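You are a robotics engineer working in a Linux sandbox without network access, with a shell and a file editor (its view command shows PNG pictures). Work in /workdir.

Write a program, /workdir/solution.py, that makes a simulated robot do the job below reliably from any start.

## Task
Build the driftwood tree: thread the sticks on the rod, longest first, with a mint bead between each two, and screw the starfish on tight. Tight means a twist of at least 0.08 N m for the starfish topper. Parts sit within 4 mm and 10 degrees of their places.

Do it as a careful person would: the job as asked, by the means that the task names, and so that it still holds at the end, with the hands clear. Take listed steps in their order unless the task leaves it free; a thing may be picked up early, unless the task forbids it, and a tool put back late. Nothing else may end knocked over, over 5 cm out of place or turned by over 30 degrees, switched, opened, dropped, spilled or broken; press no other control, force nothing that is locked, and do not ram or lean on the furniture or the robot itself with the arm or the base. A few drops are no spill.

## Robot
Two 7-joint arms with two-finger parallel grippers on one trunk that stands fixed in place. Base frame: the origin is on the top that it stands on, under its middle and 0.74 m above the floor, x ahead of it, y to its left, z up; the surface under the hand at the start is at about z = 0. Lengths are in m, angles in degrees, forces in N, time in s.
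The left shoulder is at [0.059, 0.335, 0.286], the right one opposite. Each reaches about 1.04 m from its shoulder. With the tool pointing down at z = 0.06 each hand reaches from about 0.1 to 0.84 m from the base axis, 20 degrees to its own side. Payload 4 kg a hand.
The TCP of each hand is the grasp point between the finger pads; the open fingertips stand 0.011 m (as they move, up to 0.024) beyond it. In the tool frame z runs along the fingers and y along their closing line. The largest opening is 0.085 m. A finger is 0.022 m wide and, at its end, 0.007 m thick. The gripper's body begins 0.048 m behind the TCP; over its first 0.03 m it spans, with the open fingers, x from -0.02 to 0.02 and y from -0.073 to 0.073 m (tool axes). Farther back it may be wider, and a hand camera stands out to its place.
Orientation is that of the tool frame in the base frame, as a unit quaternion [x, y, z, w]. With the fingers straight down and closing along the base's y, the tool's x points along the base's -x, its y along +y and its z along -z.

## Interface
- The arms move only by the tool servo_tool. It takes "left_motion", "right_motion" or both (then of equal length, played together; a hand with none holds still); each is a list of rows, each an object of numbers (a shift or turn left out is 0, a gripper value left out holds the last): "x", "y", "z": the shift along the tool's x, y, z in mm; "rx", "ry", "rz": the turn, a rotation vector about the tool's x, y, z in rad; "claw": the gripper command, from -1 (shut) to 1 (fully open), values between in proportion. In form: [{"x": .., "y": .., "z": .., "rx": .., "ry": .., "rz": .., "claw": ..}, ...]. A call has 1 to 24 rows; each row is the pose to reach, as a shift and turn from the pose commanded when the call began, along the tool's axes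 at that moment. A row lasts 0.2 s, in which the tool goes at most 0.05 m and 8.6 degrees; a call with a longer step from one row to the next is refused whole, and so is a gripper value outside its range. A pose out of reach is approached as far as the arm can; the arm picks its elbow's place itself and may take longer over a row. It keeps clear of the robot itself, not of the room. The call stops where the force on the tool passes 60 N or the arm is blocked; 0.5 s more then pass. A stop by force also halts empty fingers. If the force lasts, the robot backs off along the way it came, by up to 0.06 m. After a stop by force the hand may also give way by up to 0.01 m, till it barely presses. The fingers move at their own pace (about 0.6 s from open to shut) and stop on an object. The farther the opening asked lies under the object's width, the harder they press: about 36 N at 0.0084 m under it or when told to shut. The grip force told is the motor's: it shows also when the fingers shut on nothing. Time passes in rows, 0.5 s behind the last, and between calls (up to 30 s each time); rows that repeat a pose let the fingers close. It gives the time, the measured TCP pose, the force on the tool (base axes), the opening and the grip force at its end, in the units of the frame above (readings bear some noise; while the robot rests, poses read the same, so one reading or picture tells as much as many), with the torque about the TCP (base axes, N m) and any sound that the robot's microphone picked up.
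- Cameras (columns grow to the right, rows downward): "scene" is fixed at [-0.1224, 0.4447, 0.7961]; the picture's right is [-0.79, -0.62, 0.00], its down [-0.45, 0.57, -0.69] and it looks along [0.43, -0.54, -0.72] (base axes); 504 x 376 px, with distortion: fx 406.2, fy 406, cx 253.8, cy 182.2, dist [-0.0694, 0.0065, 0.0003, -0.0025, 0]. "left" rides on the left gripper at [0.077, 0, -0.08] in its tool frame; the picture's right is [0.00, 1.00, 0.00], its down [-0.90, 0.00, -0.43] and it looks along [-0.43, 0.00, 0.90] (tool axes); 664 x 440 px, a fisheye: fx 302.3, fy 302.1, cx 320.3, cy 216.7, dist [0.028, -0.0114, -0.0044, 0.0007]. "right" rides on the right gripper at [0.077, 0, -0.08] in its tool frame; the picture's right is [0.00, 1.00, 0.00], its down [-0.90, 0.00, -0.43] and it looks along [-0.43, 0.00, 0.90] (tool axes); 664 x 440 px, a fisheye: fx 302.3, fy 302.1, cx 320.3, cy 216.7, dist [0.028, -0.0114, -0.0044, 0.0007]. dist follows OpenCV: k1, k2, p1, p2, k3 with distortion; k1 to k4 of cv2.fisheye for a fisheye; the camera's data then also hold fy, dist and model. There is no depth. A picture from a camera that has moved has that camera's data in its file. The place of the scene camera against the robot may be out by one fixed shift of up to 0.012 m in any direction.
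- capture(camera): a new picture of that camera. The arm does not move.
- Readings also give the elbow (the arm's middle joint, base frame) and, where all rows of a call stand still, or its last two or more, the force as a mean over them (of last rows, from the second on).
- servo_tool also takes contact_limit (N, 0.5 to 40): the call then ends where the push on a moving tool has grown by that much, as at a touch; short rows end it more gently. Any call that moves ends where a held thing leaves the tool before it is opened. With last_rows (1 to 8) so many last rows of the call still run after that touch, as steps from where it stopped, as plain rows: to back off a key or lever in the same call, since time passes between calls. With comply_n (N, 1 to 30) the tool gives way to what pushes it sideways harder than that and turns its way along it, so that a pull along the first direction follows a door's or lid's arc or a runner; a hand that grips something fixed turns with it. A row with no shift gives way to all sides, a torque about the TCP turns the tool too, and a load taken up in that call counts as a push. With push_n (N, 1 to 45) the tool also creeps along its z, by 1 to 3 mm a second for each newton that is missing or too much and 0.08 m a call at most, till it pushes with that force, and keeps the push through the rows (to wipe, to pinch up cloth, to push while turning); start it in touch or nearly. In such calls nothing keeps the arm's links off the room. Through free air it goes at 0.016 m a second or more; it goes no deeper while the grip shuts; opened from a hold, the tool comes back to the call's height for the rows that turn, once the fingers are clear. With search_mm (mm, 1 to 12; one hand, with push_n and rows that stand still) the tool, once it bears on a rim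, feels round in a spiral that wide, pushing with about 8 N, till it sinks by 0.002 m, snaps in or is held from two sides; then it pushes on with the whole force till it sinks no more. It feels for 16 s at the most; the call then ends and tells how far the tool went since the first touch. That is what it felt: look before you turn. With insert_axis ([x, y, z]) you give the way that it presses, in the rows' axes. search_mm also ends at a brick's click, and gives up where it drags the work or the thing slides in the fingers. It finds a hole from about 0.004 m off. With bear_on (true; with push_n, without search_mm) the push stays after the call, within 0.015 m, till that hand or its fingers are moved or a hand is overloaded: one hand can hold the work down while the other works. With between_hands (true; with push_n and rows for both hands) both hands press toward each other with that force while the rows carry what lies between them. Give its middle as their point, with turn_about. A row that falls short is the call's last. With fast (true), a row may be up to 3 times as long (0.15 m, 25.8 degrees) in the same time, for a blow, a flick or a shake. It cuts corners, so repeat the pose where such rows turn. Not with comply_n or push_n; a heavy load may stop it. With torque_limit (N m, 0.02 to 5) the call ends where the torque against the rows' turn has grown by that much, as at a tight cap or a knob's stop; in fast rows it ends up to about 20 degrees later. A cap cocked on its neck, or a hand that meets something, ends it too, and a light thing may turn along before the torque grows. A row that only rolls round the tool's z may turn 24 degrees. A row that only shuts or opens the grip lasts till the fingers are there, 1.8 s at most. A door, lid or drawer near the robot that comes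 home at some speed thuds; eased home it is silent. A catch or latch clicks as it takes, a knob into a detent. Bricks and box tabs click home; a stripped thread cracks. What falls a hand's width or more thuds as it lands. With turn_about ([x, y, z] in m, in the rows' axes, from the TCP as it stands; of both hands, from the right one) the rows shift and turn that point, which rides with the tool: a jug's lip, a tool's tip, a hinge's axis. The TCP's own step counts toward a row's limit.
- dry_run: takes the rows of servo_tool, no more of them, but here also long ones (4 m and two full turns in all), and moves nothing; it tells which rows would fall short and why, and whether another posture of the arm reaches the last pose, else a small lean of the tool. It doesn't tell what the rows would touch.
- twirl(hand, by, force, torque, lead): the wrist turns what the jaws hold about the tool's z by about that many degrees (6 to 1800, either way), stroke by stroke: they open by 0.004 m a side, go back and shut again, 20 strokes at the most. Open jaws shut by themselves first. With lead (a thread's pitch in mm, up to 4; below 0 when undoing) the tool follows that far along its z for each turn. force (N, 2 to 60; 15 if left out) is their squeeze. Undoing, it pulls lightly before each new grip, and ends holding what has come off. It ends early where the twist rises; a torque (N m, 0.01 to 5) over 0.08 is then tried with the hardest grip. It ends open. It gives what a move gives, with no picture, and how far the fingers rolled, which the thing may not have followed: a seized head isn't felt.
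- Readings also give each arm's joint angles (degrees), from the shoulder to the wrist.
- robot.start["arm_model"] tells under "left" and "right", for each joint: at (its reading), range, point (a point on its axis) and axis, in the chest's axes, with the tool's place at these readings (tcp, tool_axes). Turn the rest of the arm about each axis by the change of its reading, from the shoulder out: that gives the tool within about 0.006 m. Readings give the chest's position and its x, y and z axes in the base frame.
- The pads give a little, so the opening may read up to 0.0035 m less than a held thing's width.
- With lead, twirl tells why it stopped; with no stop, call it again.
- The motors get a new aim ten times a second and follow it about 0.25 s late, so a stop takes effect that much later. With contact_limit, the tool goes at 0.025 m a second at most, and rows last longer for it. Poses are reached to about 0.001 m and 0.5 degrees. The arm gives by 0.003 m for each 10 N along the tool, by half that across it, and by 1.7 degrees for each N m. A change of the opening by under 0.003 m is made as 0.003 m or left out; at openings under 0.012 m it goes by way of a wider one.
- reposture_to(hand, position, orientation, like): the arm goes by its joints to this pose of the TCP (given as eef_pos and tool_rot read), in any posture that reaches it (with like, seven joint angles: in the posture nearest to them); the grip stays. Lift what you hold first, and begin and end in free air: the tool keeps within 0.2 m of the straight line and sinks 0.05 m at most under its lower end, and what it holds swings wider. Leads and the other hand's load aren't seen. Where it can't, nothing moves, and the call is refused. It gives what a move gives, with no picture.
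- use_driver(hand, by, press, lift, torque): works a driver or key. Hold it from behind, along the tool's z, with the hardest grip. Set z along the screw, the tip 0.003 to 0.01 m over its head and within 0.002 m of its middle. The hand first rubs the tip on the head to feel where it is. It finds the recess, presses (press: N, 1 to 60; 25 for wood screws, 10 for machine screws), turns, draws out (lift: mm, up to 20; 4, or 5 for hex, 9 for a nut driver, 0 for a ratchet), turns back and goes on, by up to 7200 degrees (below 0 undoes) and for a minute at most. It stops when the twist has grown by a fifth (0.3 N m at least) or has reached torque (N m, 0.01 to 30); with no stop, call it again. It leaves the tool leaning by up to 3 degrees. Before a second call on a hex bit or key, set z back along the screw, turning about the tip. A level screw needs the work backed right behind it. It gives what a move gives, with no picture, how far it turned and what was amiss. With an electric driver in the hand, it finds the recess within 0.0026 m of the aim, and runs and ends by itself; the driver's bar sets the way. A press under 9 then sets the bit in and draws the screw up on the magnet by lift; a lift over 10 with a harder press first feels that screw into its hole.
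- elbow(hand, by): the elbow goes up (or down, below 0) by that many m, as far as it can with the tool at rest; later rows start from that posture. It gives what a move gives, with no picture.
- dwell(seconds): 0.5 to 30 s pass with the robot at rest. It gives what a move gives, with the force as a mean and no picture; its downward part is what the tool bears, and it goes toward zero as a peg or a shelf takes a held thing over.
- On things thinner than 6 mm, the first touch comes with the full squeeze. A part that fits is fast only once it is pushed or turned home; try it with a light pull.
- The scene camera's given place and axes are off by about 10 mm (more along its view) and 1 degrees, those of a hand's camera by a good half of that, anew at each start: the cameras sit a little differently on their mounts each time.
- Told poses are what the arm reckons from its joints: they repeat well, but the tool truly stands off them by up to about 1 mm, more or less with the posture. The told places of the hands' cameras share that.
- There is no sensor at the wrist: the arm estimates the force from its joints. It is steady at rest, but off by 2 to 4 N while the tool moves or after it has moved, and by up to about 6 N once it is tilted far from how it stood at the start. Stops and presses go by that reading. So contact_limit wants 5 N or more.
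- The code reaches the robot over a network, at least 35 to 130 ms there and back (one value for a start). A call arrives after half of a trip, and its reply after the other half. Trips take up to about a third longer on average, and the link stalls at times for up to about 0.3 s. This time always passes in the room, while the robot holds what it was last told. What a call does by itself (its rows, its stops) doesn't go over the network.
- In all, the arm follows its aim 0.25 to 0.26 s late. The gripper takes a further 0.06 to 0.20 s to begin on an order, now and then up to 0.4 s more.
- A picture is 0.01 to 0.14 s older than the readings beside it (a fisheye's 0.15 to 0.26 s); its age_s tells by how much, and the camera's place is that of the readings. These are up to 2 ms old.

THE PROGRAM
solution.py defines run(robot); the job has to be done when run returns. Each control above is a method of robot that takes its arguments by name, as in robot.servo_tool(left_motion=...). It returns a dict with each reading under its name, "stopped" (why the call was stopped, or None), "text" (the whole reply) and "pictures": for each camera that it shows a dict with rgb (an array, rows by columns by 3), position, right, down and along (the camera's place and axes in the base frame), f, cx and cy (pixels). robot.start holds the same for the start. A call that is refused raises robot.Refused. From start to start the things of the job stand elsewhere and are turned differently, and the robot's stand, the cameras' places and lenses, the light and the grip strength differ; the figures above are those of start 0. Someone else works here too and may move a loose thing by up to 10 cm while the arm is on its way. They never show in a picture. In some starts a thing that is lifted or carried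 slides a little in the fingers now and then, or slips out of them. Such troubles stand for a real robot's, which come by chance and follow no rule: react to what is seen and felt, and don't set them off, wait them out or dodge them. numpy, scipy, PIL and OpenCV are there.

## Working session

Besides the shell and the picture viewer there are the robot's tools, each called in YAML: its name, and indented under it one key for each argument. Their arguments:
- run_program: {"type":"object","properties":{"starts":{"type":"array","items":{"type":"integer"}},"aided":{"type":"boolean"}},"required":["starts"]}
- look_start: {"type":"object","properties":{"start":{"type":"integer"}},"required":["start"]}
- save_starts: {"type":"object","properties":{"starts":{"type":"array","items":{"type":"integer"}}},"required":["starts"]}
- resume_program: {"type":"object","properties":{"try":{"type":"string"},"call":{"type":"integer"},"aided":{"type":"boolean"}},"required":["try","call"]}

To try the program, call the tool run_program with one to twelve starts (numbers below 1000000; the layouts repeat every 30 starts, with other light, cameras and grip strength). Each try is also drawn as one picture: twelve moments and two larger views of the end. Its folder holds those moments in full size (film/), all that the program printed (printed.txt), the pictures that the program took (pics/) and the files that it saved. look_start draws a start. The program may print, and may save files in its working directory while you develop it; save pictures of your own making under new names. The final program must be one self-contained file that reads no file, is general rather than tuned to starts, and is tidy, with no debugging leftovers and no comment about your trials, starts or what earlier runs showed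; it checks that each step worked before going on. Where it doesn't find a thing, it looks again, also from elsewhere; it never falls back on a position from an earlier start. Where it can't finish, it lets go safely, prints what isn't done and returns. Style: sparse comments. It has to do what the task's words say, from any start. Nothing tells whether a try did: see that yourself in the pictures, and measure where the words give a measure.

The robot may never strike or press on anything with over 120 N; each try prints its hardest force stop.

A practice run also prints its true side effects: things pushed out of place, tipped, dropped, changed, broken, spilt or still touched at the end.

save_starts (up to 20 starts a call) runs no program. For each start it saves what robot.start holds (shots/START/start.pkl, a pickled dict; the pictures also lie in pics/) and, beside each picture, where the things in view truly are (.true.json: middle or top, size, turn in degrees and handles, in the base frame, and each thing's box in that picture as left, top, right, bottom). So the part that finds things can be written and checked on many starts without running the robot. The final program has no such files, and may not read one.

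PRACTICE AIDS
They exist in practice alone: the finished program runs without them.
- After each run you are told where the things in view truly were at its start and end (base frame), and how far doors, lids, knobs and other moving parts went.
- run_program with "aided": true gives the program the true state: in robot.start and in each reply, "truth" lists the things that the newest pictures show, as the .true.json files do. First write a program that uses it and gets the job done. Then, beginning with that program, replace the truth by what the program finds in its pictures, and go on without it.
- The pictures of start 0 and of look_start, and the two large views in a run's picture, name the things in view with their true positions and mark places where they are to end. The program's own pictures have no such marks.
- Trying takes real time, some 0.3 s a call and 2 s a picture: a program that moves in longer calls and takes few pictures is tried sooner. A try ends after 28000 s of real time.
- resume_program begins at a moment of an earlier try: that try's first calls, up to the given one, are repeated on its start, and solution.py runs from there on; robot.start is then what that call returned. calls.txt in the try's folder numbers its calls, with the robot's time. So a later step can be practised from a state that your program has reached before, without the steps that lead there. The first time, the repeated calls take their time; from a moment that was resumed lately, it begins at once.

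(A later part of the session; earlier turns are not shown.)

View /workdir/view/a.png

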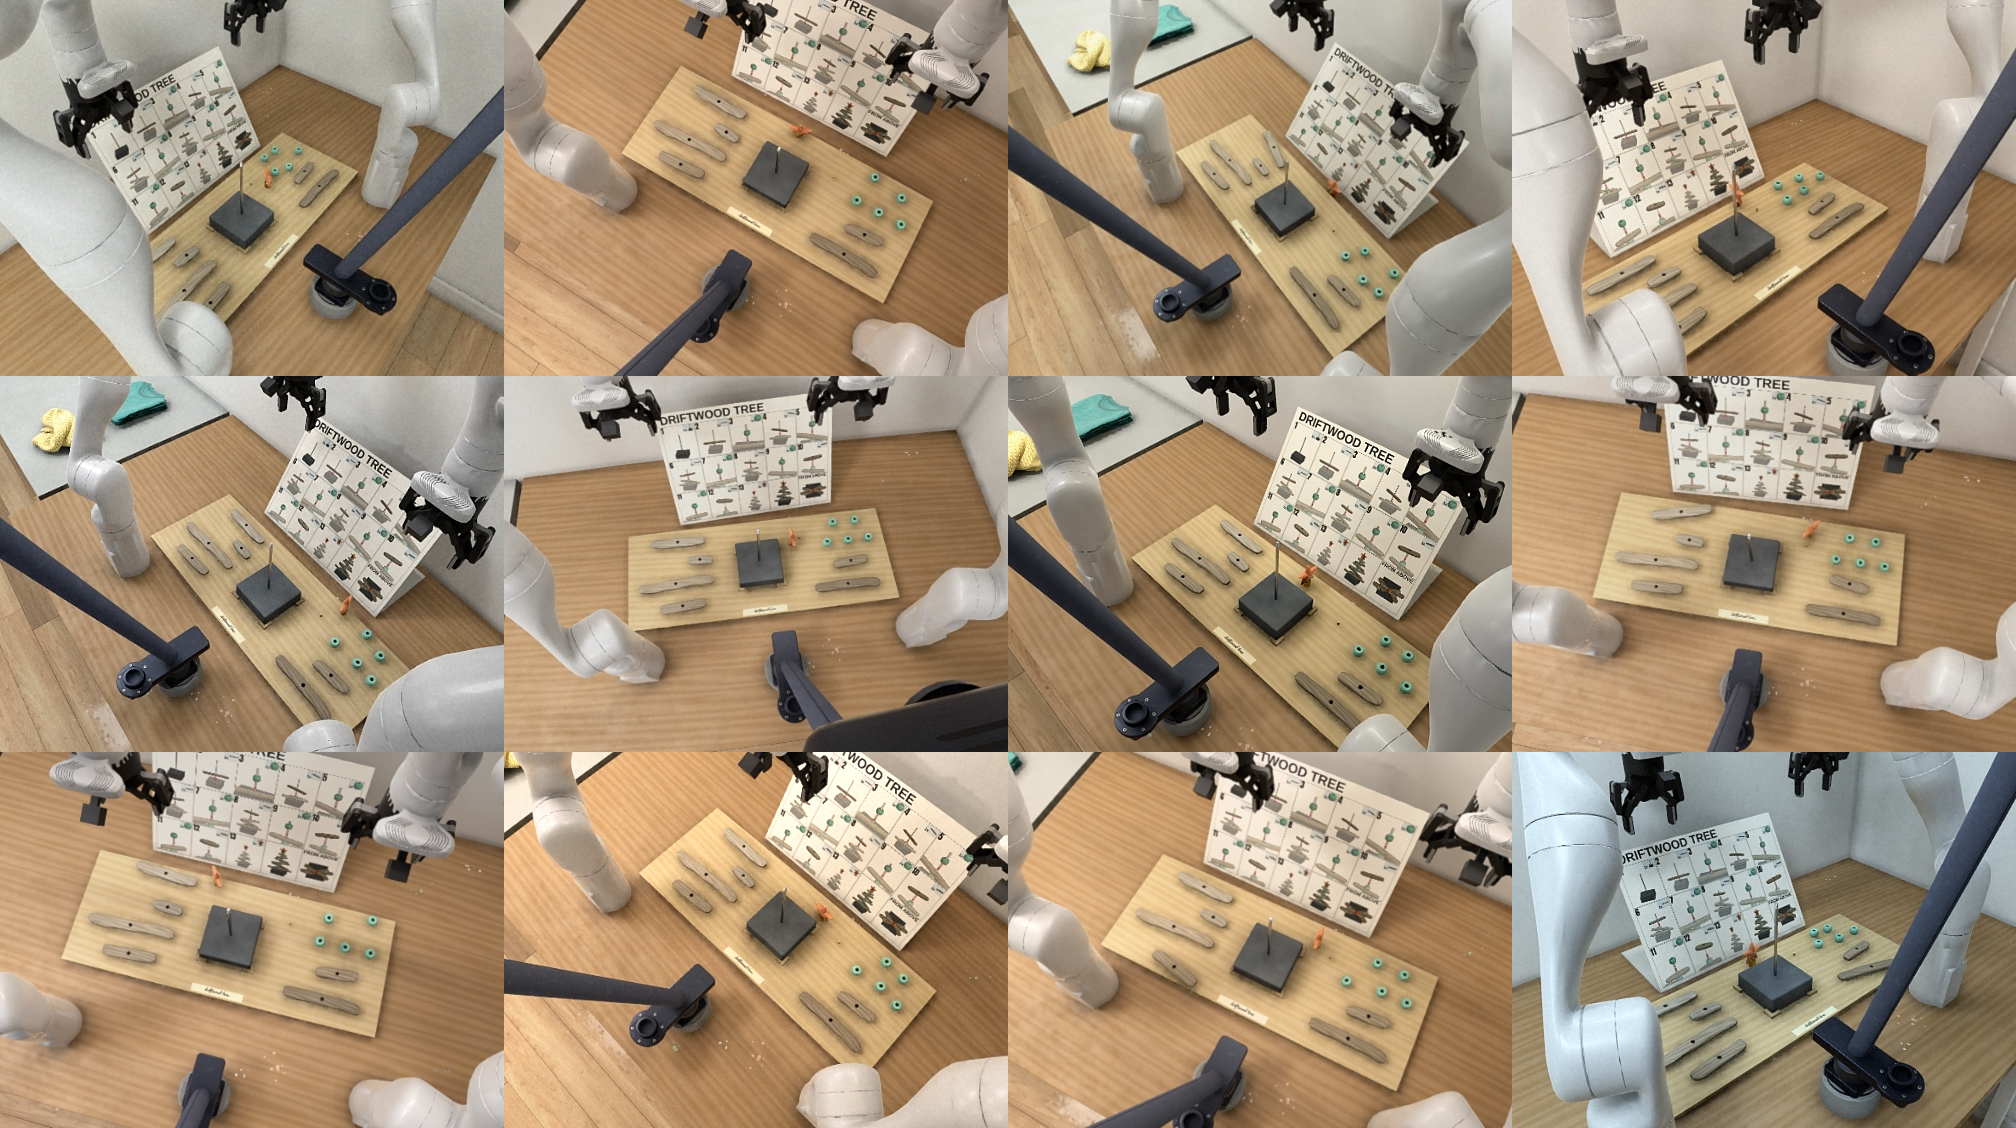

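look_start:
  start: 18

```text
time: 0.0
left_eef_pos: [0.4262, 0.1729, 0.3001]
left_tool_rot: [-0.001, 1.0, 0.0, 0.0]
left_wrist_force: [0.0, 0.0, 0.0]
left_torque: [0.0, 0.0, 0.0]
left_width: 0.0851
left_gripper_force: 0.1
left_joint angles: [1.3, 15.4, -28.3, 91.9, 7.5, 74.6, 149.2]
left_elbow: [0.1691, 0.334, 0.692]
right_eef_pos: [0.439, -0.1396, 0.3238]
right_tool_rot: [0.001, 1.0, 0.001, 0.001]
right_wrist_force: [0.0, 0.0, 0.0]
right_torque: [0.0, 0.0, 0.0]
right_width: 0.0851
right_gripper_force: 0.1
right_joint angles: [-1.2, 20.1, -39.6, 83.7, 12.8, 80.7, 141.1]
right_elbow: [0.2001, -0.3399, 0.6821]
chest position: [0.0001, 0.0001, 0.2858]
chest axes: [[1.0, 0.0004, 0.0], [-0.0004, 1.0, 0.0], [0.0, 0.0, 1.0]]
pictures: runs/003_start18/pics/000_scene.png, runs/003_start18/pics/000_right.png, runs/003_start18/pics/000_left.png
```

```bash
cd /workdir; python3 -c "
from PIL import Image
im=Image.new('RGB',(664*3,440*3))
for i,s in enumerate([2,18,20]):
    for j,c in enumerate(['scene','left','right']):
        im.paste(Image.open(f'shots/{s}/pics/000_{c}.png'),(664*j,440*i))
im.save('view/a.png')
"
python3 -c "
import json,pickle
for s in range(30):
    T={}
    for c in ['scene','left','right']:
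        for t in json.load(open(f'shots/{s}/pics/000_{c}.true.json'))['things']:
            T[(t['name'],tuple(t['centre']))]=t
    b=[t for t in T.values() if 'board' in t['name']][0]['centre']
    o=[]
    for t in sorted(T.values(),key=lambda t:(t['name'],-t['size'][0])):
        if 'board' in t['name'] or 'foot' in t['name']: continue
        o.append('%s(%d,%d,%d%s)'%(t['name'].split()[-1][:2],round(1000*(t['centre'][0]-b[0])),round(1000*(t['centre'][1]-b[1])),t['yaw'], '' if t['tilt']==0 and t['foot_top_z'][0]==0.012 else ' T%d z%.3f'%(t['tilt'],t['foot_top_z'][0])))
    print(s,b[:2],' '.join(o))
"

```

```text
0 [0.268, -0.02] st(-25,215,-88) st(-81,-215,-92) st(91,205,-93) st(-85,200,-87) st(-20,-235,-86) st(33,150,-93) le(246,-50,-91 T0 z0.000) be(40,-185,-90) be(23,-224,6) be(40,-295,-90) be(95,-210,-90) be(92,-253,84) to(29,-138,-36)
1 [0.268, 0.03] st(-25,215,-88) st(-81,-215,-92) st(91,205,-93) st(-85,200,-87) st(-20,-235,-86) st(33,150,-93) le(268,11,-90 T0 z0.000) be(40,-185,-90) be(40,-240,-90) be(40,-295,-90) be(108,-197,-179) be(95,-270,-90) to(114,2,-72)
2 [0.268, 0.08] st(-25,215,-88) st(-81,-215,-92) st(100,181,72) st(-85,200,-87) st(-19,-244,-86) st(33,150,-93) le(260,0,-90 T0 z0.000) be(40,-185,-90) be(32,-252,-142) be(40,-295,-90) be(85,-203,102) be(101,-284,31) to(140,-26,87 T0 z0.000)
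3 [0.318, -0.02] st(-25,215,-88) st(-81,-215,-92) st(91,205,-93) st(-85,200,-87) st(-20,-235,-86) st(33,150,-93) le(256,-18,-90 T0 z0.000) be(40,-185,-90) be(40,-240,-90) be(53,-312,2) be(95,-210,-90) be(83,-269,-169) to(112,-97,176)
4 [0.268, 0.03] st(-25,215,-88) st(-81,-215,-92) st(91,205,-93) st(-85,200,-87) st(-20,-235,-86) st(33,150,-93) le(264,16,-90 T0 z0.000) be(40,-185,-90) be(44,-250,-146) be(40,-295,-90) be(111,-216,-177) be(95,-270,-90) to(113,-140,15)
5 [0.268, 0.03] st(-25,215,-88) st(-81,-215,-92) st(91,205,-93) st(-85,200,-87) st(-20,-235,-86) st(33,150,-93) le(254,-8,-88 T0 z0.000) be(40,-185,-90) be(40,-240,-90) be(40,-295,-90) be(95,-210,-90) be(95,-270,-90) to(51,-92,3)
6 [0.268, 0.03] st(-25,215,-88) st(-81,-215,-92) st(91,205,-93) st(-85,200,-87) st(-20,-235,-86) st(33,150,-93) le(255,16,-88 T0 z0.000) be(40,-185,-90) be(40,-240,-90) be(40,-295,-90) be(95,-210,-90) be(97,-261,77) to(97,-1,173)
7 [0.268, 0.03] st(-25,215,-88) st(-81,-215,-92) st(99,183,-75) st(-85,200,-87) st(-12,-221,79) st(33,150,-93) le(258,14,-87 T0 z0.000) be(40,-185,-90) be(40,-240,-90) be(40,-295,-90) be(95,-210,-90) be(95,-270,-90) to(92,-119,-36)
8 [0.318, 0.03] st(-25,215,-88) st(-81,-215,-92) st(108,176,-95) st(-85,200,-87) st(-20,-235,-86) st(33,150,-93) le(258,17,-90 T0 z0.000) be(40,-185,-90) be(40,-240,-90) be(40,-295,-90) be(95,-193,127) be(114,-287,10) to(116,61,33)
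9 [0.268, -0.02] st(-25,215,-88) st(-81,-215,-92) st(91,205,-93) st(-85,200,-87) st(-20,-235,-86) st(33,150,-93) le(245,-16,-91 T0 z0.000) be(40,-185,-90) be(48,-245,-173) be(40,-295,-90) be(99,-220,127) be(95,-270,-90) to(83,-49,-94)
10 [0.268, 0.03] st(-25,215,-88) st(-81,-215,-92) st(91,205,-93) st(-104,167,78) st(-20,-235,-86) st(33,150,-93) le(249,35,-90 T0 z0.000) be(29,-166,-12) be(40,-240,-90) be(40,-295,-90) be(95,-210,-90) be(95,-270,-90) to(78,-78,5)
11 [0.268, -0.07] st(-25,215,-88) st(-88,-206,-109) st(91,205,-93) st(-85,200,-87) st(-20,-235,-86) st(33,150,-93) le(248,-27,-90 T0 z0.000) be(54,-184,73) be(40,-240,-90) be(40,-295,-90) be(95,-210,-90) be(88,-250,17) to(97,-17,97)
12 [0.368, -0.07] st(-25,215,-88) st(-81,-215,-92) st(91,205,-93) st(-85,200,-87) st(-20,-235,-86) st(33,150,-93) le(255,37,-92 T0 z0.000) be(40,-185,-90) be(52,-247,28) be(40,-295,-90) be(95,-210,-90) be(104,-264,-36) to(92,-113,-3)
13 [0.268, -0.02] st(-17,171,87) st(-81,-215,-92) st(91,205,-93) st(-85,200,-87) st(-20,-235,-86) st(33,150,-93) le(246,-31,-90 T0 z0.000) be(29,-200,-71) be(40,-240,-90) be(40,-295,-90) be(93,-192,39) be(95,-270,-90) to(64,-143,-22)
14 [0.368, 0.03] st(-25,215,-88) st(-81,-215,-92) st(91,205,-93) st(-85,200,-87) st(-20,-235,-86) st(33,150,-93) le(262,11,-92 T0 z0.000) be(40,-185,-90) be(40,-240,-90) be(40,-295,-90) be(95,-210,-90) be(95,-270,-90) to(128,-120,73)
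15 [0.268, 0.03] st(-25,215,-88) st(-95,-201,-69) st(91,205,-93) st(-105,198,55) st(-20,-235,-86) st(33,150,-93) le(258,0,-91 T0 z0.000) be(40,-185,-90) be(40,-240,-90) be(40,-295,-90) be(95,-210,-90) be(95,-270,-90) to(114,-155,-81)
16 [0.268, 0.08] st(-25,215,-88) st(-81,-215,-92) st(91,205,-93) st(-85,200,-87) st(-20,-235,-86) st(33,150,-93) le(254,-44,-91 T0 z0.000) be(48,-195,-31) be(40,-240,-90) be(40,-295,-90) be(95,-210,-90) be(95,-270,-90) to(108,38,-134)
17 [0.318, 0.03] st(-25,215,-88) st(-81,-215,-92) st(91,205,-93) st(-85,200,-87) st(-20,-235,-86) st(33,150,-93) le(257,-55,-92 T0 z0.000) be(40,-185,-90) be(51,-243,-159) be(40,-295,-90) be(95,-210,-90) be(107,-274,-167) to(98,-13,-108)
18 [0.268, 0.03] st(-25,215,-88) st(-81,-215,-92) st(81,197,-90) st(-85,200,-87) st(-11,-226,-106) st(33,150,-93) le(260,0,-90 T0 z0.000) be(40,-185,-90) be(40,-240,-90) be(40,-295,-90) be(95,-210,-90) be(95,-270,-90) to(159,46,-100 T55 z-0.004)
19 [0.268, -0.07] st(-25,215,-88) st(-81,-215,-92) st(91,205,-93) st(-85,200,-87) st(-20,-235,-86) st(33,150,-93) le(252,11,-91 T0 z0.000) be(25,-185,54) be(40,-240,-90) be(40,-295,-90) be(95,-210,-90) be(84,-260,85) to(97,-157,-161)
20 [0.318, 0.03] st(-25,215,-88) st(-81,-215,-92) st(91,205,-93) st(-102,190,61) st(-20,-235,-86) st(30,135,110) le(265,-4,-90 T0 z0.000) be(40,-185,-90) be(40,-240,-90) be(40,-295,-90) be(95,-210,-90) be(95,-270,-90) to(162,-152,79 T53 z-0.007)
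21 [0.268, 0.03] st(-25,215,-88) st(-95,-233,91) st(91,205,-93) st(-85,200,-87) st(-20,-235,-86) st(33,150,-93) le(249,27,-89 T0 z0.000) be(40,-185,-90) be(40,-240,-90) be(40,-295,-90) be(95,-210,-90) be(95,-270,-90) to(22,-115,105)
22 [0.318, 0.08] st(-25,215,-88) st(-81,-215,-92) st(91,205,-93) st(-78,182,-81) st(-20,-235,-86) st(33,150,-93) le(243,32,-90 T0 z0.000) be(24,-174,120) be(33,-255,-122) be(22,-306,169) be(95,-210,-90) be(95,-270,-90) to(94,-89,-106)
23 [0.268, 0.08] st(-25,215,-88) st(-81,-215,-92) st(91,205,-93) st(-85,200,-87) st(-20,-235,-86) st(33,150,-93) le(263,30,-91 T0 z0.000) be(40,-185,-90) be(40,-240,-90) be(40,-295,-90) be(95,-210,-90) be(95,-270,-90) to(123,-42,-116)
24 [0.318, -0.02] st(-25,215,-88) st(-81,-215,-92) st(91,205,-93) st(-85,200,-87) st(-20,-235,-86) st(33,150,-93) le(267,-17,-90 T0 z0.000) be(40,-185,-90) be(40,-240,-90) be(40,-295,-90) be(111,-215,113) be(95,-270,-90) to(95,-63,-142)
25 [0.268, 0.03] st(-25,215,-88) st(-81,-215,-92) st(105,185,-72) st(-104,207,-121) st(-20,-235,-86) st(33,150,-93) le(261,-28,-90 T0 z0.000) be(40,-185,-90) be(40,-240,-90) be(40,-295,-90) be(95,-210,-90) be(95,-270,-90) to(101,-74,89)
26 [0.318, 0.03] st(-25,215,-88) st(-81,-215,-92) st(104,182,91) st(-85,200,-87) st(-20,-235,-86) st(33,150,-93) le(263,58,-89 T0 z0.000) be(40,-185,-90) be(40,-240,-90) be(40,-295,-90) be(95,-210,-90) be(94,-256,-98) to(106,-41,29)
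27 [0.368, 0.13] st(-25,215,-88) st(-81,-215,-92) st(91,205,-93) st(-85,200,-87) st(-20,-235,-86) st(33,150,-93) le(257,20,-88 T0 z0.000) be(31,-183,-69) be(40,-240,-90) be(40,-295,-90) be(95,-210,-90) be(95,-270,-90) to(9,-117,79)
28 [0.268, 0.03] st(-25,215,-88) st(-81,-215,-92) st(91,205,-93) st(-85,200,-87) st(-20,-235,-86) st(33,150,-93) le(250,-27,-88 T0 z0.000) be(58,-167,75) be(40,-240,-90) be(40,-295,-90) be(95,-210,-90) be(95,-270,-90) to(15,-110,176)
29 [0.268, 0.08] st(-25,215,-88) st(-81,-215,-92) st(91,205,-93) st(-85,200,-87) st(-20,-235,-86) st(33,150,-93) le(260,0,-90 T0 z0.000) be(23,-172,167) be(40,-240,-90) be(40,-295,-90) be(95,-210,-90) be(95,-270,-90) to(124,-129,-104)
```

View /workdir/view/a.png

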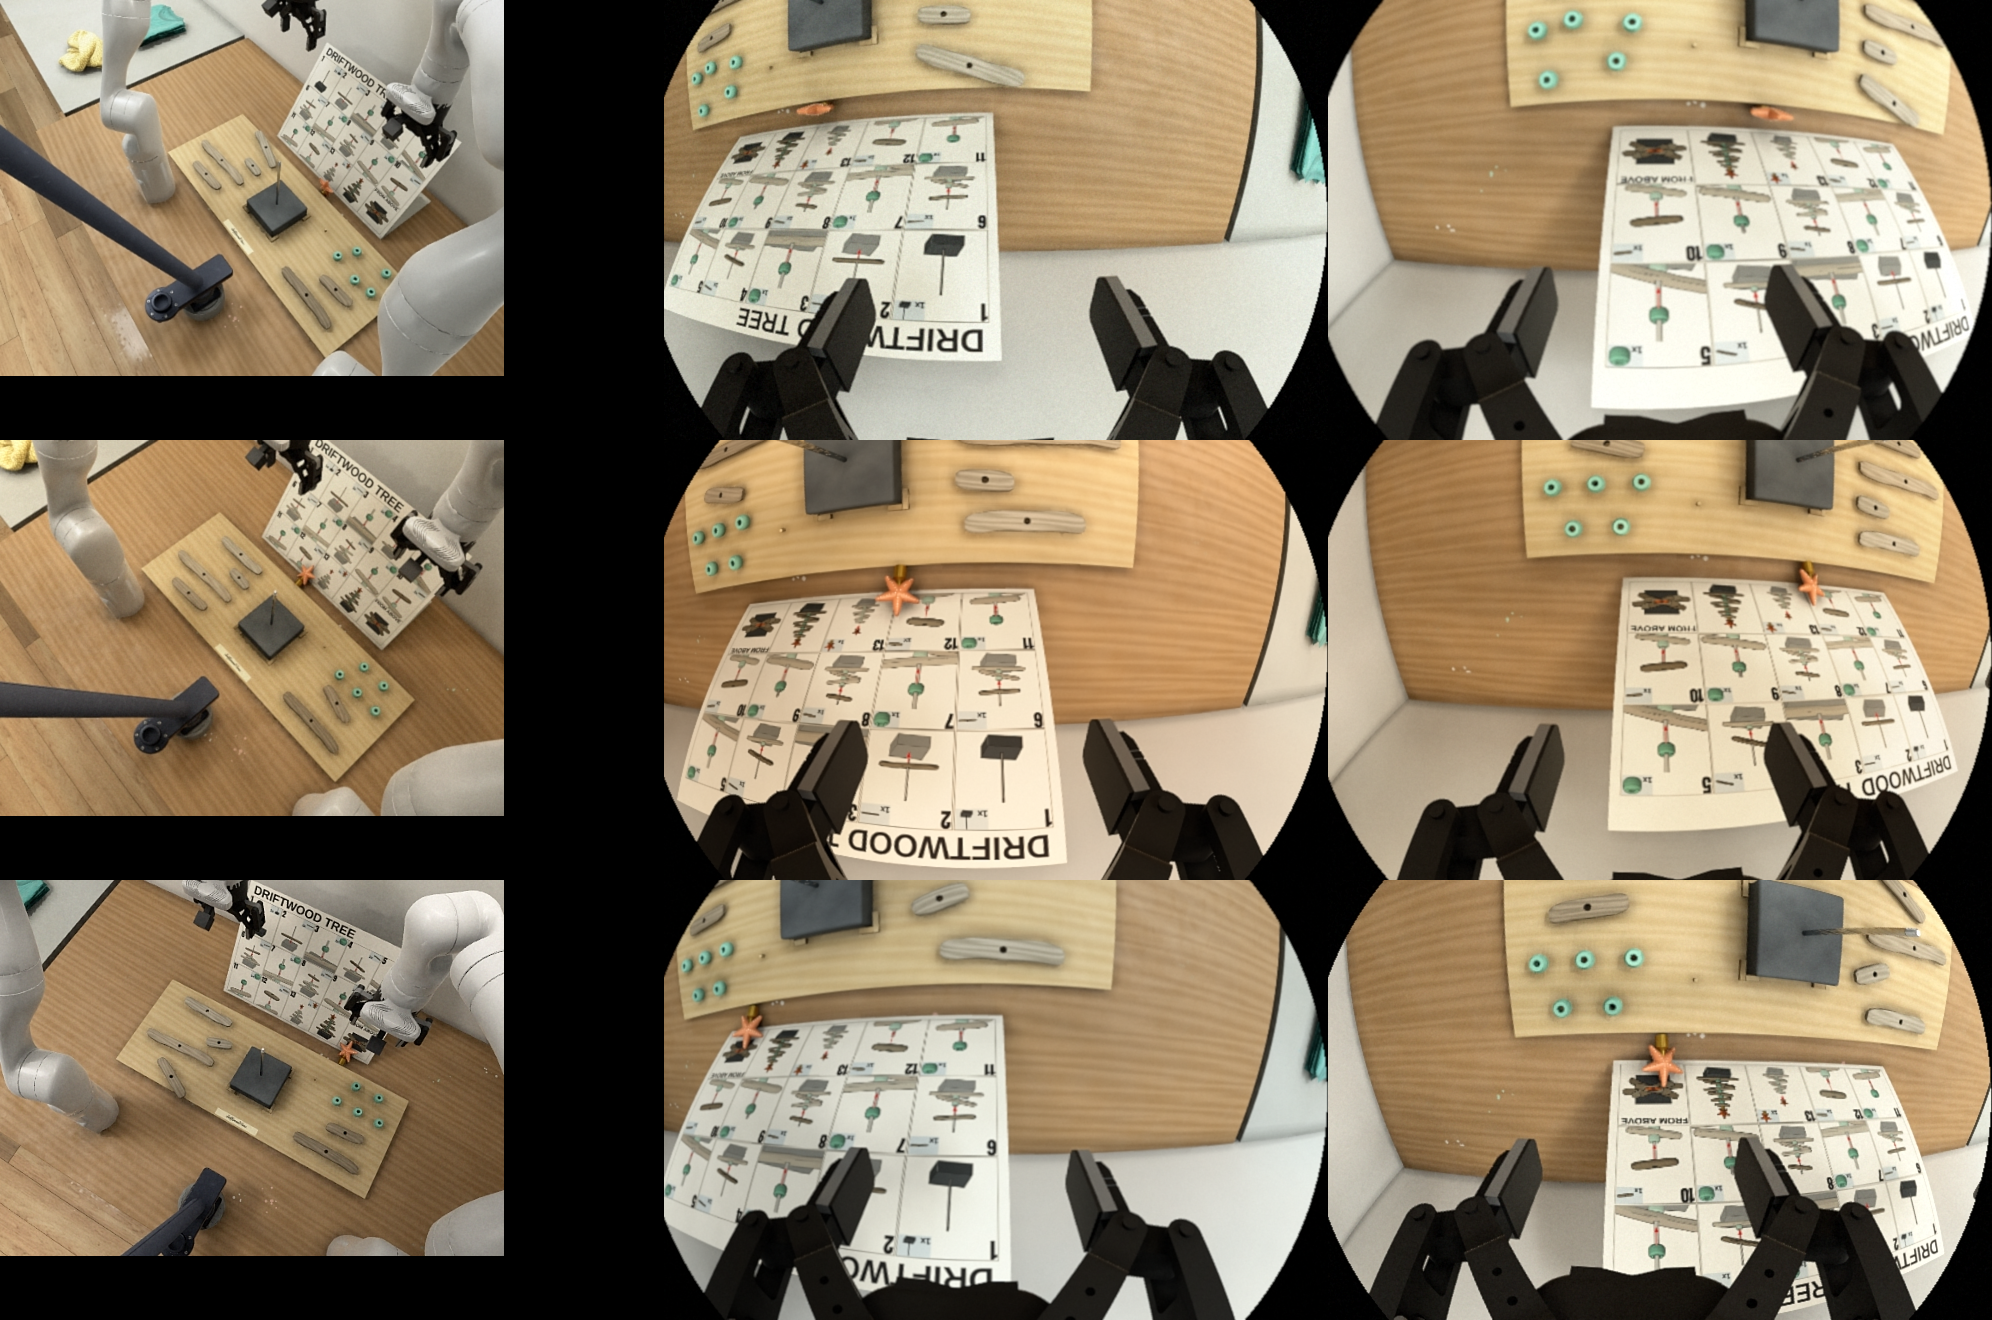

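View /workdir/runs/003_start18/pics/000_scene.png

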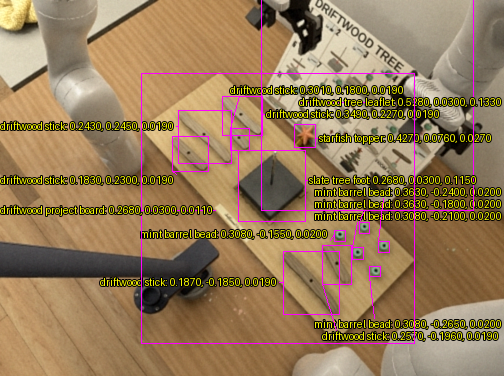

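```bash
cd /workdir; ls runs runs/*; cat shots/18/pics/000_left.true.json | python3 -m json.tool | grep -A25 starfish | tr -d ' \n'; python3 -c "
import pickle
for s in range(30):
    d=pickle.load(open(f'shots/{s}/start.pkl','rb'))
    p=d['pictures']
    print(s,[ (p[c]['f'],p[c]['cx'],p[c]['cy'],p[c]['rgb'].shape[:2]) for c in p], p['left']['dist'], p['left']['position']-d['left_eef_pos'])
"
```

```text
runs:
003_start18

runs/003_start18:
pics
"name":"starfishtopper","centre":[0.427,0.076,0.027],"size":[0.054,0.016,0.064],"yaw":-100.0,"tilt":55,"foot_top_z":[-0.004,0.059],"box":[211,124,257,177]},{"name":"driftwoodtreeleaflet",0 [(406.2, 253.8, 182.2, (376, 504)), (302.3, 320.3, 216.7, (440, 664)), (302.3, 320.3, 216.7, (440, 664))] [ 0.028  -0.0114 -0.0044  0.0007] [-0.0772 -0.0006  0.0802]
1 [(435.6, 253.8, 182.2, (376, 504)), (302.3, 320.3, 216.7, (440, 664)), (302.3, 320.3, 216.7, (440, 664))] [ 0.028  -0.0114 -0.0044  0.0007] [-0.0773  0.001   0.08  ]
2 [(398.6, 253.8, 182.2, (376, 504)), (302.3, 320.3, 216.7, (440, 664)), (302.3, 320.3, 216.7, (440, 664))] [ 0.028  -0.0114 -0.0044  0.0007] [-7.81e-02  1.00e-04  8.01e-02]
3 [(482.8, 253.8, 182.2, (376, 504)), (302.3, 320.3, 216.7, (440, 664)), (302.3, 320.3, 216.7, (440, 664))] [ 0.028  -0.0114 -0.0044  0.0007] [-0.0766 -0.001   0.0802]
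4 [(407.6, 253.8, 182.2, (376, 504)), (302.3, 320.3, 216.7, (440, 664)), (302.3, 320.3, 216.7, (440, 664))] [ 0.028  -0.0114 -0.0044  0.0007] [-0.0774 -0.0007  0.0801]
5 [(383.3, 253.8, 182.2, (376, 504)), (302.3, 320.3, 216.7, (440, 664)), (302.3, 320.3, 216.7, (440, 664))] [ 0.028  -0.0114 -0.0044  0.0007] [-0.0766  0.0007  0.0799]
6 [(461.5, 253.8, 182.2, (376, 504)), (302.3, 320.3, 216.7, (440, 664)), (302.3, 320.3, 216.7, (440, 664))] [ 0.028  -0.0114 -0.0044  0.0007] [-0.0766 -0.0003  0.0799]
7 [(442.9, 253.8, 182.2, (376, 504)), (302.3, 320.3, 216.7, (440, 664)), (302.3, 320.3, 216.7, (440, 664))] [ 0.028  -0.0114 -0.0044  0.0007] [-0.0772 -0.0014  0.08  ]
8 [(482.8, 253.8, 182.2, (376, 504)), (302.3, 320.3, 216.7, (440, 664)), (302.3, 320.3, 216.7, (440, 664))] [ 0.028  -0.0114 -0.0044  0.0007] [-0.078  -0.0004  0.08  ]
9 [(448.1, 253.8, 182.2, (376, 504)), (302.3, 320.3, 216.7, (440, 664)), (302.3, 320.3, 216.7, (440, 664))] [ 0.028  -0.0114 -0.0044  0.0007] [-0.076   0.0002  0.0803]
10 [(467.8, 253.8, 182.2, (376, 504)), (302.3, 320.3, 216.7, (440, 664)), (302.3, 320.3, 216.7, (440, 664))] [ 0.028  -0.0114 -0.0044  0.0007] [-0.0764  0.0003  0.0803]
11 [(457.1, 253.8, 182.2, (376, 504)), (302.3, 320.3, 216.7, (440, 664)), (302.3, 320.3, 216.7, (440, 664))] [ 0.028  -0.0114 -0.0044  0.0007] [-0.0764 -0.0001  0.08  ]
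12 [(448.4, 253.8, 182.2, (376, 504)), (302.3, 320.3, 216.7, (440, 664)), (302.3, 320.3, 216.7, (440, 664))] [ 0.028  -0.0114 -0.0044  0.0007] [-0.077   0.0005  0.0803]
13 [(474.3, 253.8, 182.2, (376, 504)), (302.3, 320.3, 216.7, (440, 664)), (302.3, 320.3, 216.7, (440, 664))] [ 0.028  -0.0114 -0.0044  0.0007] [-0.0773 -0.0007  0.0801]
14 [(427.7, 253.8, 182.2, (376, 504)), (302.3, 320.3, 216.7, (440, 664)), (302.3, 320.3, 216.7, (440, 664))] [ 0.028  -0.0114 -0.0044  0.0007] [-0.0777  0.0005  0.08  ]
15 [(435.2, 253.8, 182.2, (376, 504)), (302.3, 320.3, 216.7, (440, 664)), (302.3, 320.3, 216.7, (440, 664))] [ 0.028  -0.0114 -0.0044  0.0007] [-0.0765  0.0006  0.0804]
16 [(482.8, 253.8, 182.2, (376, 504)), (302.3, 320.3, 216.7, (440, 664)), (302.3, 320.3, 216.7, (440, 664))] [ 0.028  -0.0114 -0.0044  0.0007] [-0.0768 -0.001   0.08  ]
17 [(467.3, 253.8, 182.2, (376, 504)), (302.3, 320.3, 216.7, (440, 664)), (302.3, 320.3, 216.7, (440, 664))] [ 0.028  -0.0114 -0.0044  0.0007] [-0.0762  0.0004  0.0797]
18 [(420.2, 253.8, 182.2, (376, 504)), (302.3, 320.3, 216.7, (440, 664)), (302.3, 320.3, 216.7, (440, 664))] [ 0.028  -0.0114 -0.0044  0.0007] [-0.0779 -0.0005  0.08  ]
19 [(454.5, 253.8, 182.2, (376, 504)), (302.3, 320.3, 216.7, (440, 664)), (302.3, 320.3, 216.7, (440, 664))] [ 0.028  -0.0114 -0.0044  0.0007] [-0.0762 -0.0007  0.0802]
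20 [(418.8, 253.8, 182.2, (376, 504)), (302.3, 320.3, 216.7, (440, 664)), (302.3, 320.3, 216.7, (440, 664))] [ 0.028  -0.0114 -0.0044  0.0007] [-0.0775 -0.0009  0.08  ]
21 [(450.5, 253.8, 182.2, (376, 504)), (302.3, 320.3, 216.7, (440, 664)), (302.3, 320.3, 216.7, (440, 664))] [ 0.028  -0.0114 -0.0044  0.0007] [-0.0777  0.0009  0.0802]
22 [(418.0, 253.8, 182.2, (376, 504)), (302.3, 320.3, 216.7, (440, 664)), (302.3, 320.3, 216.7, (440, 664))] [ 0.028  -0.0114 -0.0044  0.0007] [-0.0772 -0.0011  0.0799]
23 [(439.5, 253.8, 182.2, (376, 504)), (302.3, 320.3, 216.7, (440, 664)), (302.3, 320.3, 216.7, (440, 664))] [ 0.028  -0.0114 -0.0044  0.0007] [-0.0762  0.      0.0799]
24 [(482.8, 253.8, 182.2, (376, 504)), (302.3, 320.3, 216.7, (440, 664)), (302.3, 320.3, 216.7, (440, 664))] [ 0.028  -0.0114 -0.0044  0.0007] [-0.077   0.001   0.0803]
25 [(403.8, 253.8, 182.2, (376, 504)), (302.3, 320.3, 216.7, (440, 664)), (302.3, 320.3, 216.7, (440, 664))] [ 0.028  -0.0114 -0.0044  0.0007] [-0.0776 -0.0004  0.08  ]
26 [(433.8, 253.8, 182.2, (376, 504)), (302.3, 320.3, 216.7, (440, 664)), (302.3, 320.3, 216.7, (440, 664))] [ 0.028  -0.0114 -0.0044  0.0007] [-0.0779  0.0003  0.0799]
27 [(482.8, 253.8, 182.2, (376, 504)), (302.3, 320.3, 216.7, (440, 664)), (302.3, 320.3, 216.7, (440, 664))] [ 0.028  -0.0114 -0.0044  0.0007] [-0.0764  0.0004  0.0798]
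28 [(413.0, 253.8, 182.2, (376, 504)), (302.3, 320.3, 216.7, (440, 664)), (302.3, 320.3, 216.7, (440, 664))] [ 0.028  -0.0114 -0.0044  0.0007] [-7.65e-02  1.00e-04  7.99e-02]
29 [(421.8, 253.8, 182.2, (376, 504)), (302.3, 320.3, 216.7, (440, 664)), (302.3, 320.3, 216.7, (440, 664))] [ 0.028  -0.0114 -0.0044  0.0007] [-0.0764  0.0007  0.0802]
```

```bash
mkdir -p /workdir/dev; cd /workdir/dev; cat > base0.py <<'EOF'
import numpy as np, cv2, pickle
from scipy.spatial.transform import Rotation as Rot

DOWN = np.diag([-1.0, 1.0, -1.0])
def down(yaw=0.0, pitch=0.0, roll=0.0):
    return Rot.from_euler('ZYX', [yaw, -pitch, roll], degrees=True).as_matrix() @ DOWN

class Rig:
    def __init__(s, robot):
        s.r = robot; s.last = robot.start; s.log = []; s.n = 0
    def pose(s, h):
        return np.array(s.last[h+'_eef_pos']), Rot.from_quat(s.last[h+'_tool_rot']).as_matrix()
    def servo(s, h, rows, **k):
        s.last = s.r.servo_tool(**{h+'_motion': rows}, **k); return s.last
    def move(s, h, p=None, R=None, claw=None, step=0.04, hold=1, **k):
        p0, R0 = s.pose(h)
        p = p0 if p is None else np.array(p, float); R = R0 if R is None else R
        d = R0.T @ (p - p0); w = Rot.from_matrix(R0.T @ R).as_rotvec()
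        n = int(max(1, np.ceil(np.linalg.norm(d)/step), np.ceil(np.degrees(np.linalg.norm(w))/8)))
        rows = []
        for i in list(range(1, n+1)) + [n]*hold:
            a = i/n
            row = dict(zip(('x','y','z','rx','ry','rz'), map(float, np.r_[d*a*1000, w*a])))
            if claw is not None: row['claw'] = claw
            rows.append(row)
        if len(rows) > 24:
            s.servo(h, rows[:20], **k)
            return s.move(h, p, R, claw, step, hold, **k)
        o = s.servo(h, rows, **k)
        q, Q = s.pose(h)
        print('move', h, np.round(p,4), 'err mm', np.round((q-p)*1000,1), 'deg', np.round(np.degrees(Rot.from_matrix(Q@R.T).as_rotvec()),2), o['stopped'], 't', o['time'], 'F', o[h+'_wrist_force'], 'w', o[h+'_width'], 'J', o[h+'_joint angles'], list(o.get('pictures',{})))
        return o
    def snap(s, c, name):
        o = s.r.capture(camera=c)
        rec = {k: v for k, v in o.items()}
        rec['name'] = name; rec['cam'] = c
        for k in s.last:
            if k not in rec: rec[k] = s.last[k]
        s.log.append(rec)
        cv2.imwrite('my_%02d_%s.png' % (s.n, name), o['pictures'][c]['rgb'][..., ::-1]); s.n += 1
        pickle.dump(s.log, open('log.pkl', 'wb'))
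        return o
EOF
cat > ex1.py <<'EOF'
def run(robot):
    g = Rig(robot)
    T = robot.start['truth']
    print(T if not isinstance(T, list) else len(T))
    bx, by = 0.268, 0.03
    o = g.move('left', [bx+0.02, by+0.3, 0.3], down())
    print(o['text'])
    o = g.snap('left', 'overL'); print(o['text'], list(o))
    g.move('right', [bx+0.02, by-0.2, 0.25], down()); g.snap('right', 'overR')
    g.move('right', [bx+0.14, by-0.175, 0.10], down(0, 10)); g.snap('right', 'leaf1')
    g.move('right', [bx+0.16, by-0.175, 0.075], down(0, 25)); g.snap('right', 'leaf2')
    g.move('right', [bx+0.16, by-0.175, 0.16], down(0, 25)); g.snap('right', 'leaf3')
    g.move('right', [bx+0.16, by-0.10, 0.13], down(0, 10)); g.snap('right', 'leaf4')
    g.move('right', [bx+0.04, by-0.24, 0.10], down(0)); g.snap('right', 'beads')
    g.move('right', [bx+0.04, by-0.24, 0.06], down(0)); g.snap('right', 'beads2')
    g.move('right', [bx-0.02, by-0.235, 0.06], down(90)); g.snap('right', 'stick')
    g.move('right', [bx+0.05, by-0.13, 0.10], down(90, 20)); g.snap('right', 'star')
    g.move('right', [bx+0.05, by-0.13, 0.26], down(90))
    g.move('right', [bx, by, 0.26], down(90)); g.snap('right', 'rod')
    g.move('right', [bx, by, 0.22], down(90)); g.snap('right', 'rod2')
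    g.move('right', [bx, by-0.02, 0.23], down(90, 45)); g.snap('right', 'rod3')
    g.move('right', [bx, by-0.1, 0.26], down(90), claw=-1, hold=4); g.snap('right', 'shut')
    g.snap('scene', 'scene')
EOF
cat base0.py ex1.py > ../solution.py
```

```text
(no output)
```

run_program:
  starts: [5]
  aided: true

```text
start 5: the program ran to its end; ended at 30 s after 30 calls; force stops 0; side effects: none; picture: runs/004_start5/film.png
truly, at the start (base frame, m): driftwood stick middle [0.243, 0.245, 0.019], turned -88.0 degrees; mint barrel bead middle [0.308, -0.155, 0.02], turned -90.0 degrees; driftwood stick middle [0.187, -0.185, 0.019], turned -92.0 degrees; mint barrel bead middle [0.308, -0.21, 0.02], turned -90.0 degrees; driftwood stick middle [0.359, 0.235, 0.019], turned -93.0 degrees; mint barrel bead middle [0.308, -0.265, 0.02], turned -90.0 degrees; driftwood stick middle [0.183, 0.23, 0.019], turned -87.0 degrees; mint barrel bead middle [0.363, -0.18, 0.02], turned -90.0 degrees; driftwood stick middle [0.248, -0.205, 0.019], turned -86.0 degrees; mint barrel bead middle [0.363, -0.24, 0.02], turned -90.0 degrees; driftwood stick middle [0.301, 0.18, 0.019], turned -93.0 degrees; starfish topper middle [0.319, -0.062, 0.044], turned 3.0 degrees; driftwood tree leaflet middle [0.522, 0.022, 0.133], turned -88.0 degrees; slate tree foot middle [0.268, 0.03, 0.115], turned -90.0 degrees; driftwood project board middle [0.268, 0.03, 0.011], turned -90.0 degrees
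truly, at the end (base frame, m): driftwood stick middle [0.243, 0.245, 0.019], turned -88.0 degrees; mint barrel bead middle [0.308, -0.155, 0.02], turned -90.0 degrees; driftwood stick middle [0.187, -0.185, 0.019], turned -92.0 degrees; mint barrel bead middle [0.308, -0.21, 0.02], turned -90.0 degrees; driftwood stick middle [0.359, 0.235, 0.019], turned -93.0 degrees; mint barrel bead middle [0.308, -0.265, 0.02], turned -90.0 degrees; driftwood stick middle [0.183, 0.23, 0.019], turned -87.0 degrees; mint barrel bead middle [0.363, -0.18, 0.02], turned -90.0 degrees; driftwood stick middle [0.248, -0.205, 0.019], turned -86.0 degrees; mint barrel bead middle [0.363, -0.24, 0.02], turned -90.0 degrees; driftwood stick middle [0.301, 0.18, 0.019], turned -93.0 degrees; starfish topper middle [0.319, -0.062, 0.044], turned 3.0 degrees; slate tree foot middle [0.268, 0.03, 0.115], turned -90.0 degrees; driftwood project board middle [0.268, 0.03, 0.011], turned -90.0 degrees; driftwood tree leaflet middle [0.522, 0.022, 0.133], turned -88.0 degrees
0001, 0.0], [-0.0001, 1.0, 0.0], [0.0, 0.0, 1.0]]
taken ['stopped', 'text', 'taken', 'truth', 'pictures']
move right [ 0.288 -0.17   0.25 ] err mm [-0.5 -0.4 -0.5] deg [ 0.   -0.11 -0.11] None t 4.8 F [0.2, 1.3, 0.3] w 0.0853 J [-17.3, 2.2, -52.8, 116.7, 2.0, 62.0, 143.4] []
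move right [ 0.408 -0.145  0.1  ] err mm [-0.4  0.4  0. ] deg [-0.13  0.36  0.22] None t 6.7 F [-0.7, -0.7, 1.1] w 0.0853 J [6.9, 29.4, -33.7, 120.9, 42.0, 33.1, 108.7] []
move right [ 0.428 -0.145  0.075] err mm [0.6 0.7 0.3] deg [-0.09 -0.29 -0.14] None t 9.2 F [-0.4, 0.7, 1.0] w 0.0853 J [41.2, 28.9, 4.0, 133.1, 99.4, 13.6, 44.6] []
move right [ 0.428 -0.145  0.16 ] err mm [-0.3 -0.5  0. ] deg [ 0.14  0.04 -0.09] None t 11.1 F [0.1, 0.5, -0.8] w 0.0853 J [20.2, 16.9, -21.3, 127.1, 53.7, 27.2, 93.7] []
move right [ 0.428 -0.07   0.13 ] err mm [-0.6  0.2  0.1] deg [0.21 0.24 0.25] None t 12.6 F [-0.9, 0.2, 0.5] w 0.0853 J [16.6, 31.0, -32.2, 108.4, 34.6, 42.5, 110.9] []
move right [ 0.308 -0.21   0.1  ] err mm [-0.1 -0.6  0. ] deg [ 0.   -0.46 -0.11] None t 14.4 F [-0.5, 1.7, -0.2] w 0.0853 J [-5.3, 22.5, -39.1, 133.6, 28.1, 31.3, 123.9] []
move right [ 0.308 -0.21   0.06 ] err mm [0.  0.5 0.1] deg [ 0.11  0.23 -0.23] None t 15.7 F [1.0, -0.8, 0.1] w 0.0853 J [2.4, 28.6, -30.2, 135.9, 37.0, 23.3, 115.6] []
move right [ 0.248 -0.205  0.06 ] err mm [ 0.3 -1.   0.1] deg [-0.24 -0.08  0.16] None t 19.0 F [1.7, 1.3, 0.5] w 0.0853 J [-8.0, 35.4, -57.2, 144.1, 65.5, 32.6, 164.9] []
move right [ 0.318 -0.1    0.1  ] err mm [ 0.5  0.6 -0.8] deg [-0.13  0.17 -0.05] None t 20.7 F [-0.8, -0.8, 0.8] w 0.0853 J [-24.2, 52.8, -79.8, 131.8, 69.1, 39.7, 170.2] []
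move right [ 0.318 -0.1    0.26 ] err mm [-1.2 -0.7  0.1] deg [-0.   -0.16  0.16] None t 22.6 F [-0.4, 0.8, -0.5] w 0.0853 J [-13.7, 46.1, -100.8, 105.4, 45.2, 86.9, 175.4] []
move right [0.268 0.03  0.26 ] err mm [0.6 0.9 0.7] deg [ 0.08 -0.08  0.16] None t 24.2 F [-1.0, -1.7, -0.4] w 0.0853 J [13.7, 49.8, -93.3, 93.1, 49.7, 90.5, 161.8] []
move right [0.268 0.03  0.22 ] err mm [-0.6 -0.9  0.1] deg [ 0.16 -0.    0.  ] None t 25.5 F [-0.1, 1.0, 1.0] w 0.0853 J [13.7, 52.2, -90.8, 98.2, 52.5, 85.5, 159.4] []
move right [0.268 0.01  0.23 ] err mm [0.  0.3 0.1] deg [-0.18  0.17 -0.19] None t 27.6 F [-0.2, 1.8, 0.8] w 0.0853 J [-23.5, 64.3, -109.2, 134.7, 82.8, 44.9, 144.6] []
move right [ 0.268 -0.07   0.26 ] err mm [ 0.5 -0.5 -0.3] deg [ 0.24 -0.08  0.  ] None t 30.3 F [-0.1, 1.7, -0.6] w 0.0 J [-4.8, 48.4, -104.7, 107.3, 46.6, 89.0, 162.1] []
```

```bash
cd /workdir; ls runs/004_start5 runs/004_start5/*/ | head -80; head -c 2500 runs/004_start5/printed.txt; cat > dev/mont.py <<'EOF'
import sys
from PIL import Image
def mont(files, cols, out='/workdir/view/a.png', crop=None, scale=1):
    ims=[Image.open(f).convert('RGB') for f in files]
    if crop: ims=[i.crop(crop) for i in ims]
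    if scale!=1: ims=[i.resize((int(i.width*scale),int(i.height*scale)),Image.BICUBIC) for i in ims]
    w=max(i.width for i in ims);h=max(i.height for i in ims)
    rows=(len(ims)+cols-1)//cols
    m=Image.new('RGB',(w*cols,h*rows))
    for k,i in enumerate(ims): m.paste(i,(w*(k%cols),h*(k//cols)))
    m.save(out)
if __name__=='__main__':
    import argparse
    p=argparse.ArgumentParser();p.add_argument('f',nargs='+');p.add_argument('-c',type=int,default=2);p.add_argument('-s',type=float,default=1);p.add_argument('-k',default=None);p.add_argument('-o',default='/workdir/view/a.png')
    a=p.parse_args()
    mont(a.f,a.c,a.o,tuple(map(int,a.k.split(','))) if a.k else None,a.s)
EOF
python3 dev/mont.py $(find runs/004_start5 -name 'my_0[2-5]*' | sort) -s 1.3; python3 dev/mont.py $(find runs/004_start5 -name 'my_0[016789]*' -o -name 'my_1[0-3]*'| sort) -c 3 -o view/b.png -s 0.9
```

```text
runs/004_start5:
calls.txt
film
film.png
log.pkl
my_00_overL.png
my_01_overR.png
my_02_leaf1.png
my_03_leaf2.png
my_04_leaf3.png
my_05_leaf4.png
my_06_beads.png
my_07_beads2.png
my_08_stick.png
my_09_star.png
my_10_rod.png
my_11_rod2.png
my_12_rod3.png
my_13_shut.png
my_14_scene.png
pics
printed.txt
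solution.py

runs/004_start5/film/:
00_0s.png
01_7s.png
02_7s.png
03_13s.png
04_19s.png
05_19s.png
06_24s.png
07_24s.png
08_30s.png
09_30s.png
10_30s.png
11_30s.png

runs/004_start5/pics/:
000_left.json
000_left.png
000_right.json
000_right.png
000_scene.json
000_scene.png
002_left.json
002_left.png
004_right.json
004_right.png
007_right.json
007_right.png
009_right.json
009_right.png
011_right.json
011_right.png
014_right.json
014_right.png
016_right.json
016_right.png
018_right.json
018_right.png
021_right.json
021_right.png
023_right.json
023_right.png
027_right.json
027_right.png
029_right.json
029_right.png
031_right.json
031_right.png
034_right.json
034_right.png
035_scene.json
035_scene.png
15
move left [0.288 0.33  0.3  ] err mm [-0.   0.2 -0.2] deg [ 0.   -0.11  0.  ] None t 2.9 F [-1.3, -1.6, -0.4] w 0.0853 J [-83.9, 32.8, -120.4, 115.5, 28.1, 83.3, 135.4] []
time: 2.9
left_eef_pos: [0.288, 0.3302, 0.2998]
left_tool_rot: [0.0, 1.0, 0.0, 0.001]
left_wrist_force: [-1.3, -1.6, -0.4]
left_torque: [0.3, -0.23, 0.06]
left_width: 0.0853
left_gripper_force: 0.2
left_joint angles: [-83.9, 32.8, -120.4, 115.5, 28.1, 83.3, 135.4]
left_elbow: [0.069, 0.554, 0.642]
right_eef_pos: [0.4308, -0.1606, 0.349]
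right_tool_rot: [0.0, 1.0, 0.0, 0.0]
right_wrist_force: [0.1, 0.2, -0.2]
right_torque: [-0.05, 0.01, -0.02]
right_width: 0.0853
right_gripper_force: 0.1
right_joint angles: [-10.3, 19.2, -49.2, 82.5, 14.4, 84.9, 141.4]
right_elbow: [0.1899, -0.3609, 0.685]
left joints allow a turn about the tool's z of: [90.0, -350.0]
chest position: [0.0001, -0.0001, 0.2857]
chest axes: [[1.0, 0.0001, 0.0], [-0.0001, 1.0, 0.0], [0.0, 0.0, 1.0]]
taken ['stopped', 'text', 'taken', 'truth', 'pictures']
move right [ 0.288 -0.17   0.25 ] err mm [-0.5 -0.4 -0.5] deg [ 0.   -0.11 -0.11] None t 4.8 F [0.2, 1.3, 0.3] w 0.0853 J [-17.3, 2.2, -52.8, 116.7, 2.0, 62.0, 143.4] []
move right [ 0.408 -0.145  0.1  ] err mm [-0.4  0.4  0. ] deg [-0.13  0.36  0.22] None t 6.7 F [-0.7, -0.7, 1.1] w 0.0853 J [6.9, 29.4, -33.7, 120.9, 42.0, 33.1, 108.7] []
move right [ 0.428 -0.145  0.075] err mm [0.6 0.7 0.3] deg [-0.09 -0.29 -0.14] None t 9.2 F [-0.4, 0.7, 1.0] w 0.0853 J [41.2, 28.9, 4.0, 133.1, 99.4, 13.6, 44.6] []
move right [ 0.428 -0.145  0.16 ] err mm [-0.3 -0.5  0. ] deg [ 0.14  0.04 -0.09] None t 11.1 F [0.1, 0.5, -0.8] w 0.0853 J [20.2, 16.9, -21.3, 127.1, 53.7, 27.2, 93.7] []
move right [ 0.428 -0.07   0.13 ] err mm [-0.6  0.2  0.1] deg [0.21 0.24 0.25] None t 12.6 F [-0.9, 0.2, 0.5] w 0.0853 J [16.6, 31.0, -32.2, 108.4, 34.6, 42.5, 110.9] []
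move right [ 0.308 -0.21   0.1  ] err mm [-0.1 -0.6  0. ] deg [ 0.   -0.46 -0.11] None t 14.4 F [-0.5, 1.7, -0.2] w 0.0853 J [-5.3, 22.5, -39.1, 133.6, 28.1, 31.3, 123.9] []
move right [ 0.308 -0.21   0.06 ] err mm [0.  0.5 0.1] deg [ 0.11  0.23 -0.23] None t 15.7 F [1.0, -0.8, 0.1] w 0.0853 J [2.4, 28.6, -30.2, 135.9, 37.0, 23.3, 115.6] []
move right [ 0.248 -0.205  0.06 ] err mm [ 0.3 -1.   0.1] deg [-0.24 -0.08  0.16] None t 19.0 F [1.7, 1.3, 0.5] w 0.0853 J [-8.0, 35.4, -57.2, 144.1, 65.5, 32.6, 164.9] []
move right [ 0.318 -0.1    0.1  ] err mm [ 0.5  0.6 -0.8] deg [-0.13  0.17 -0.05] None t 20.7 F [-0.8, -0.8, 0.8] w 0.0853 J [-24.2,
```

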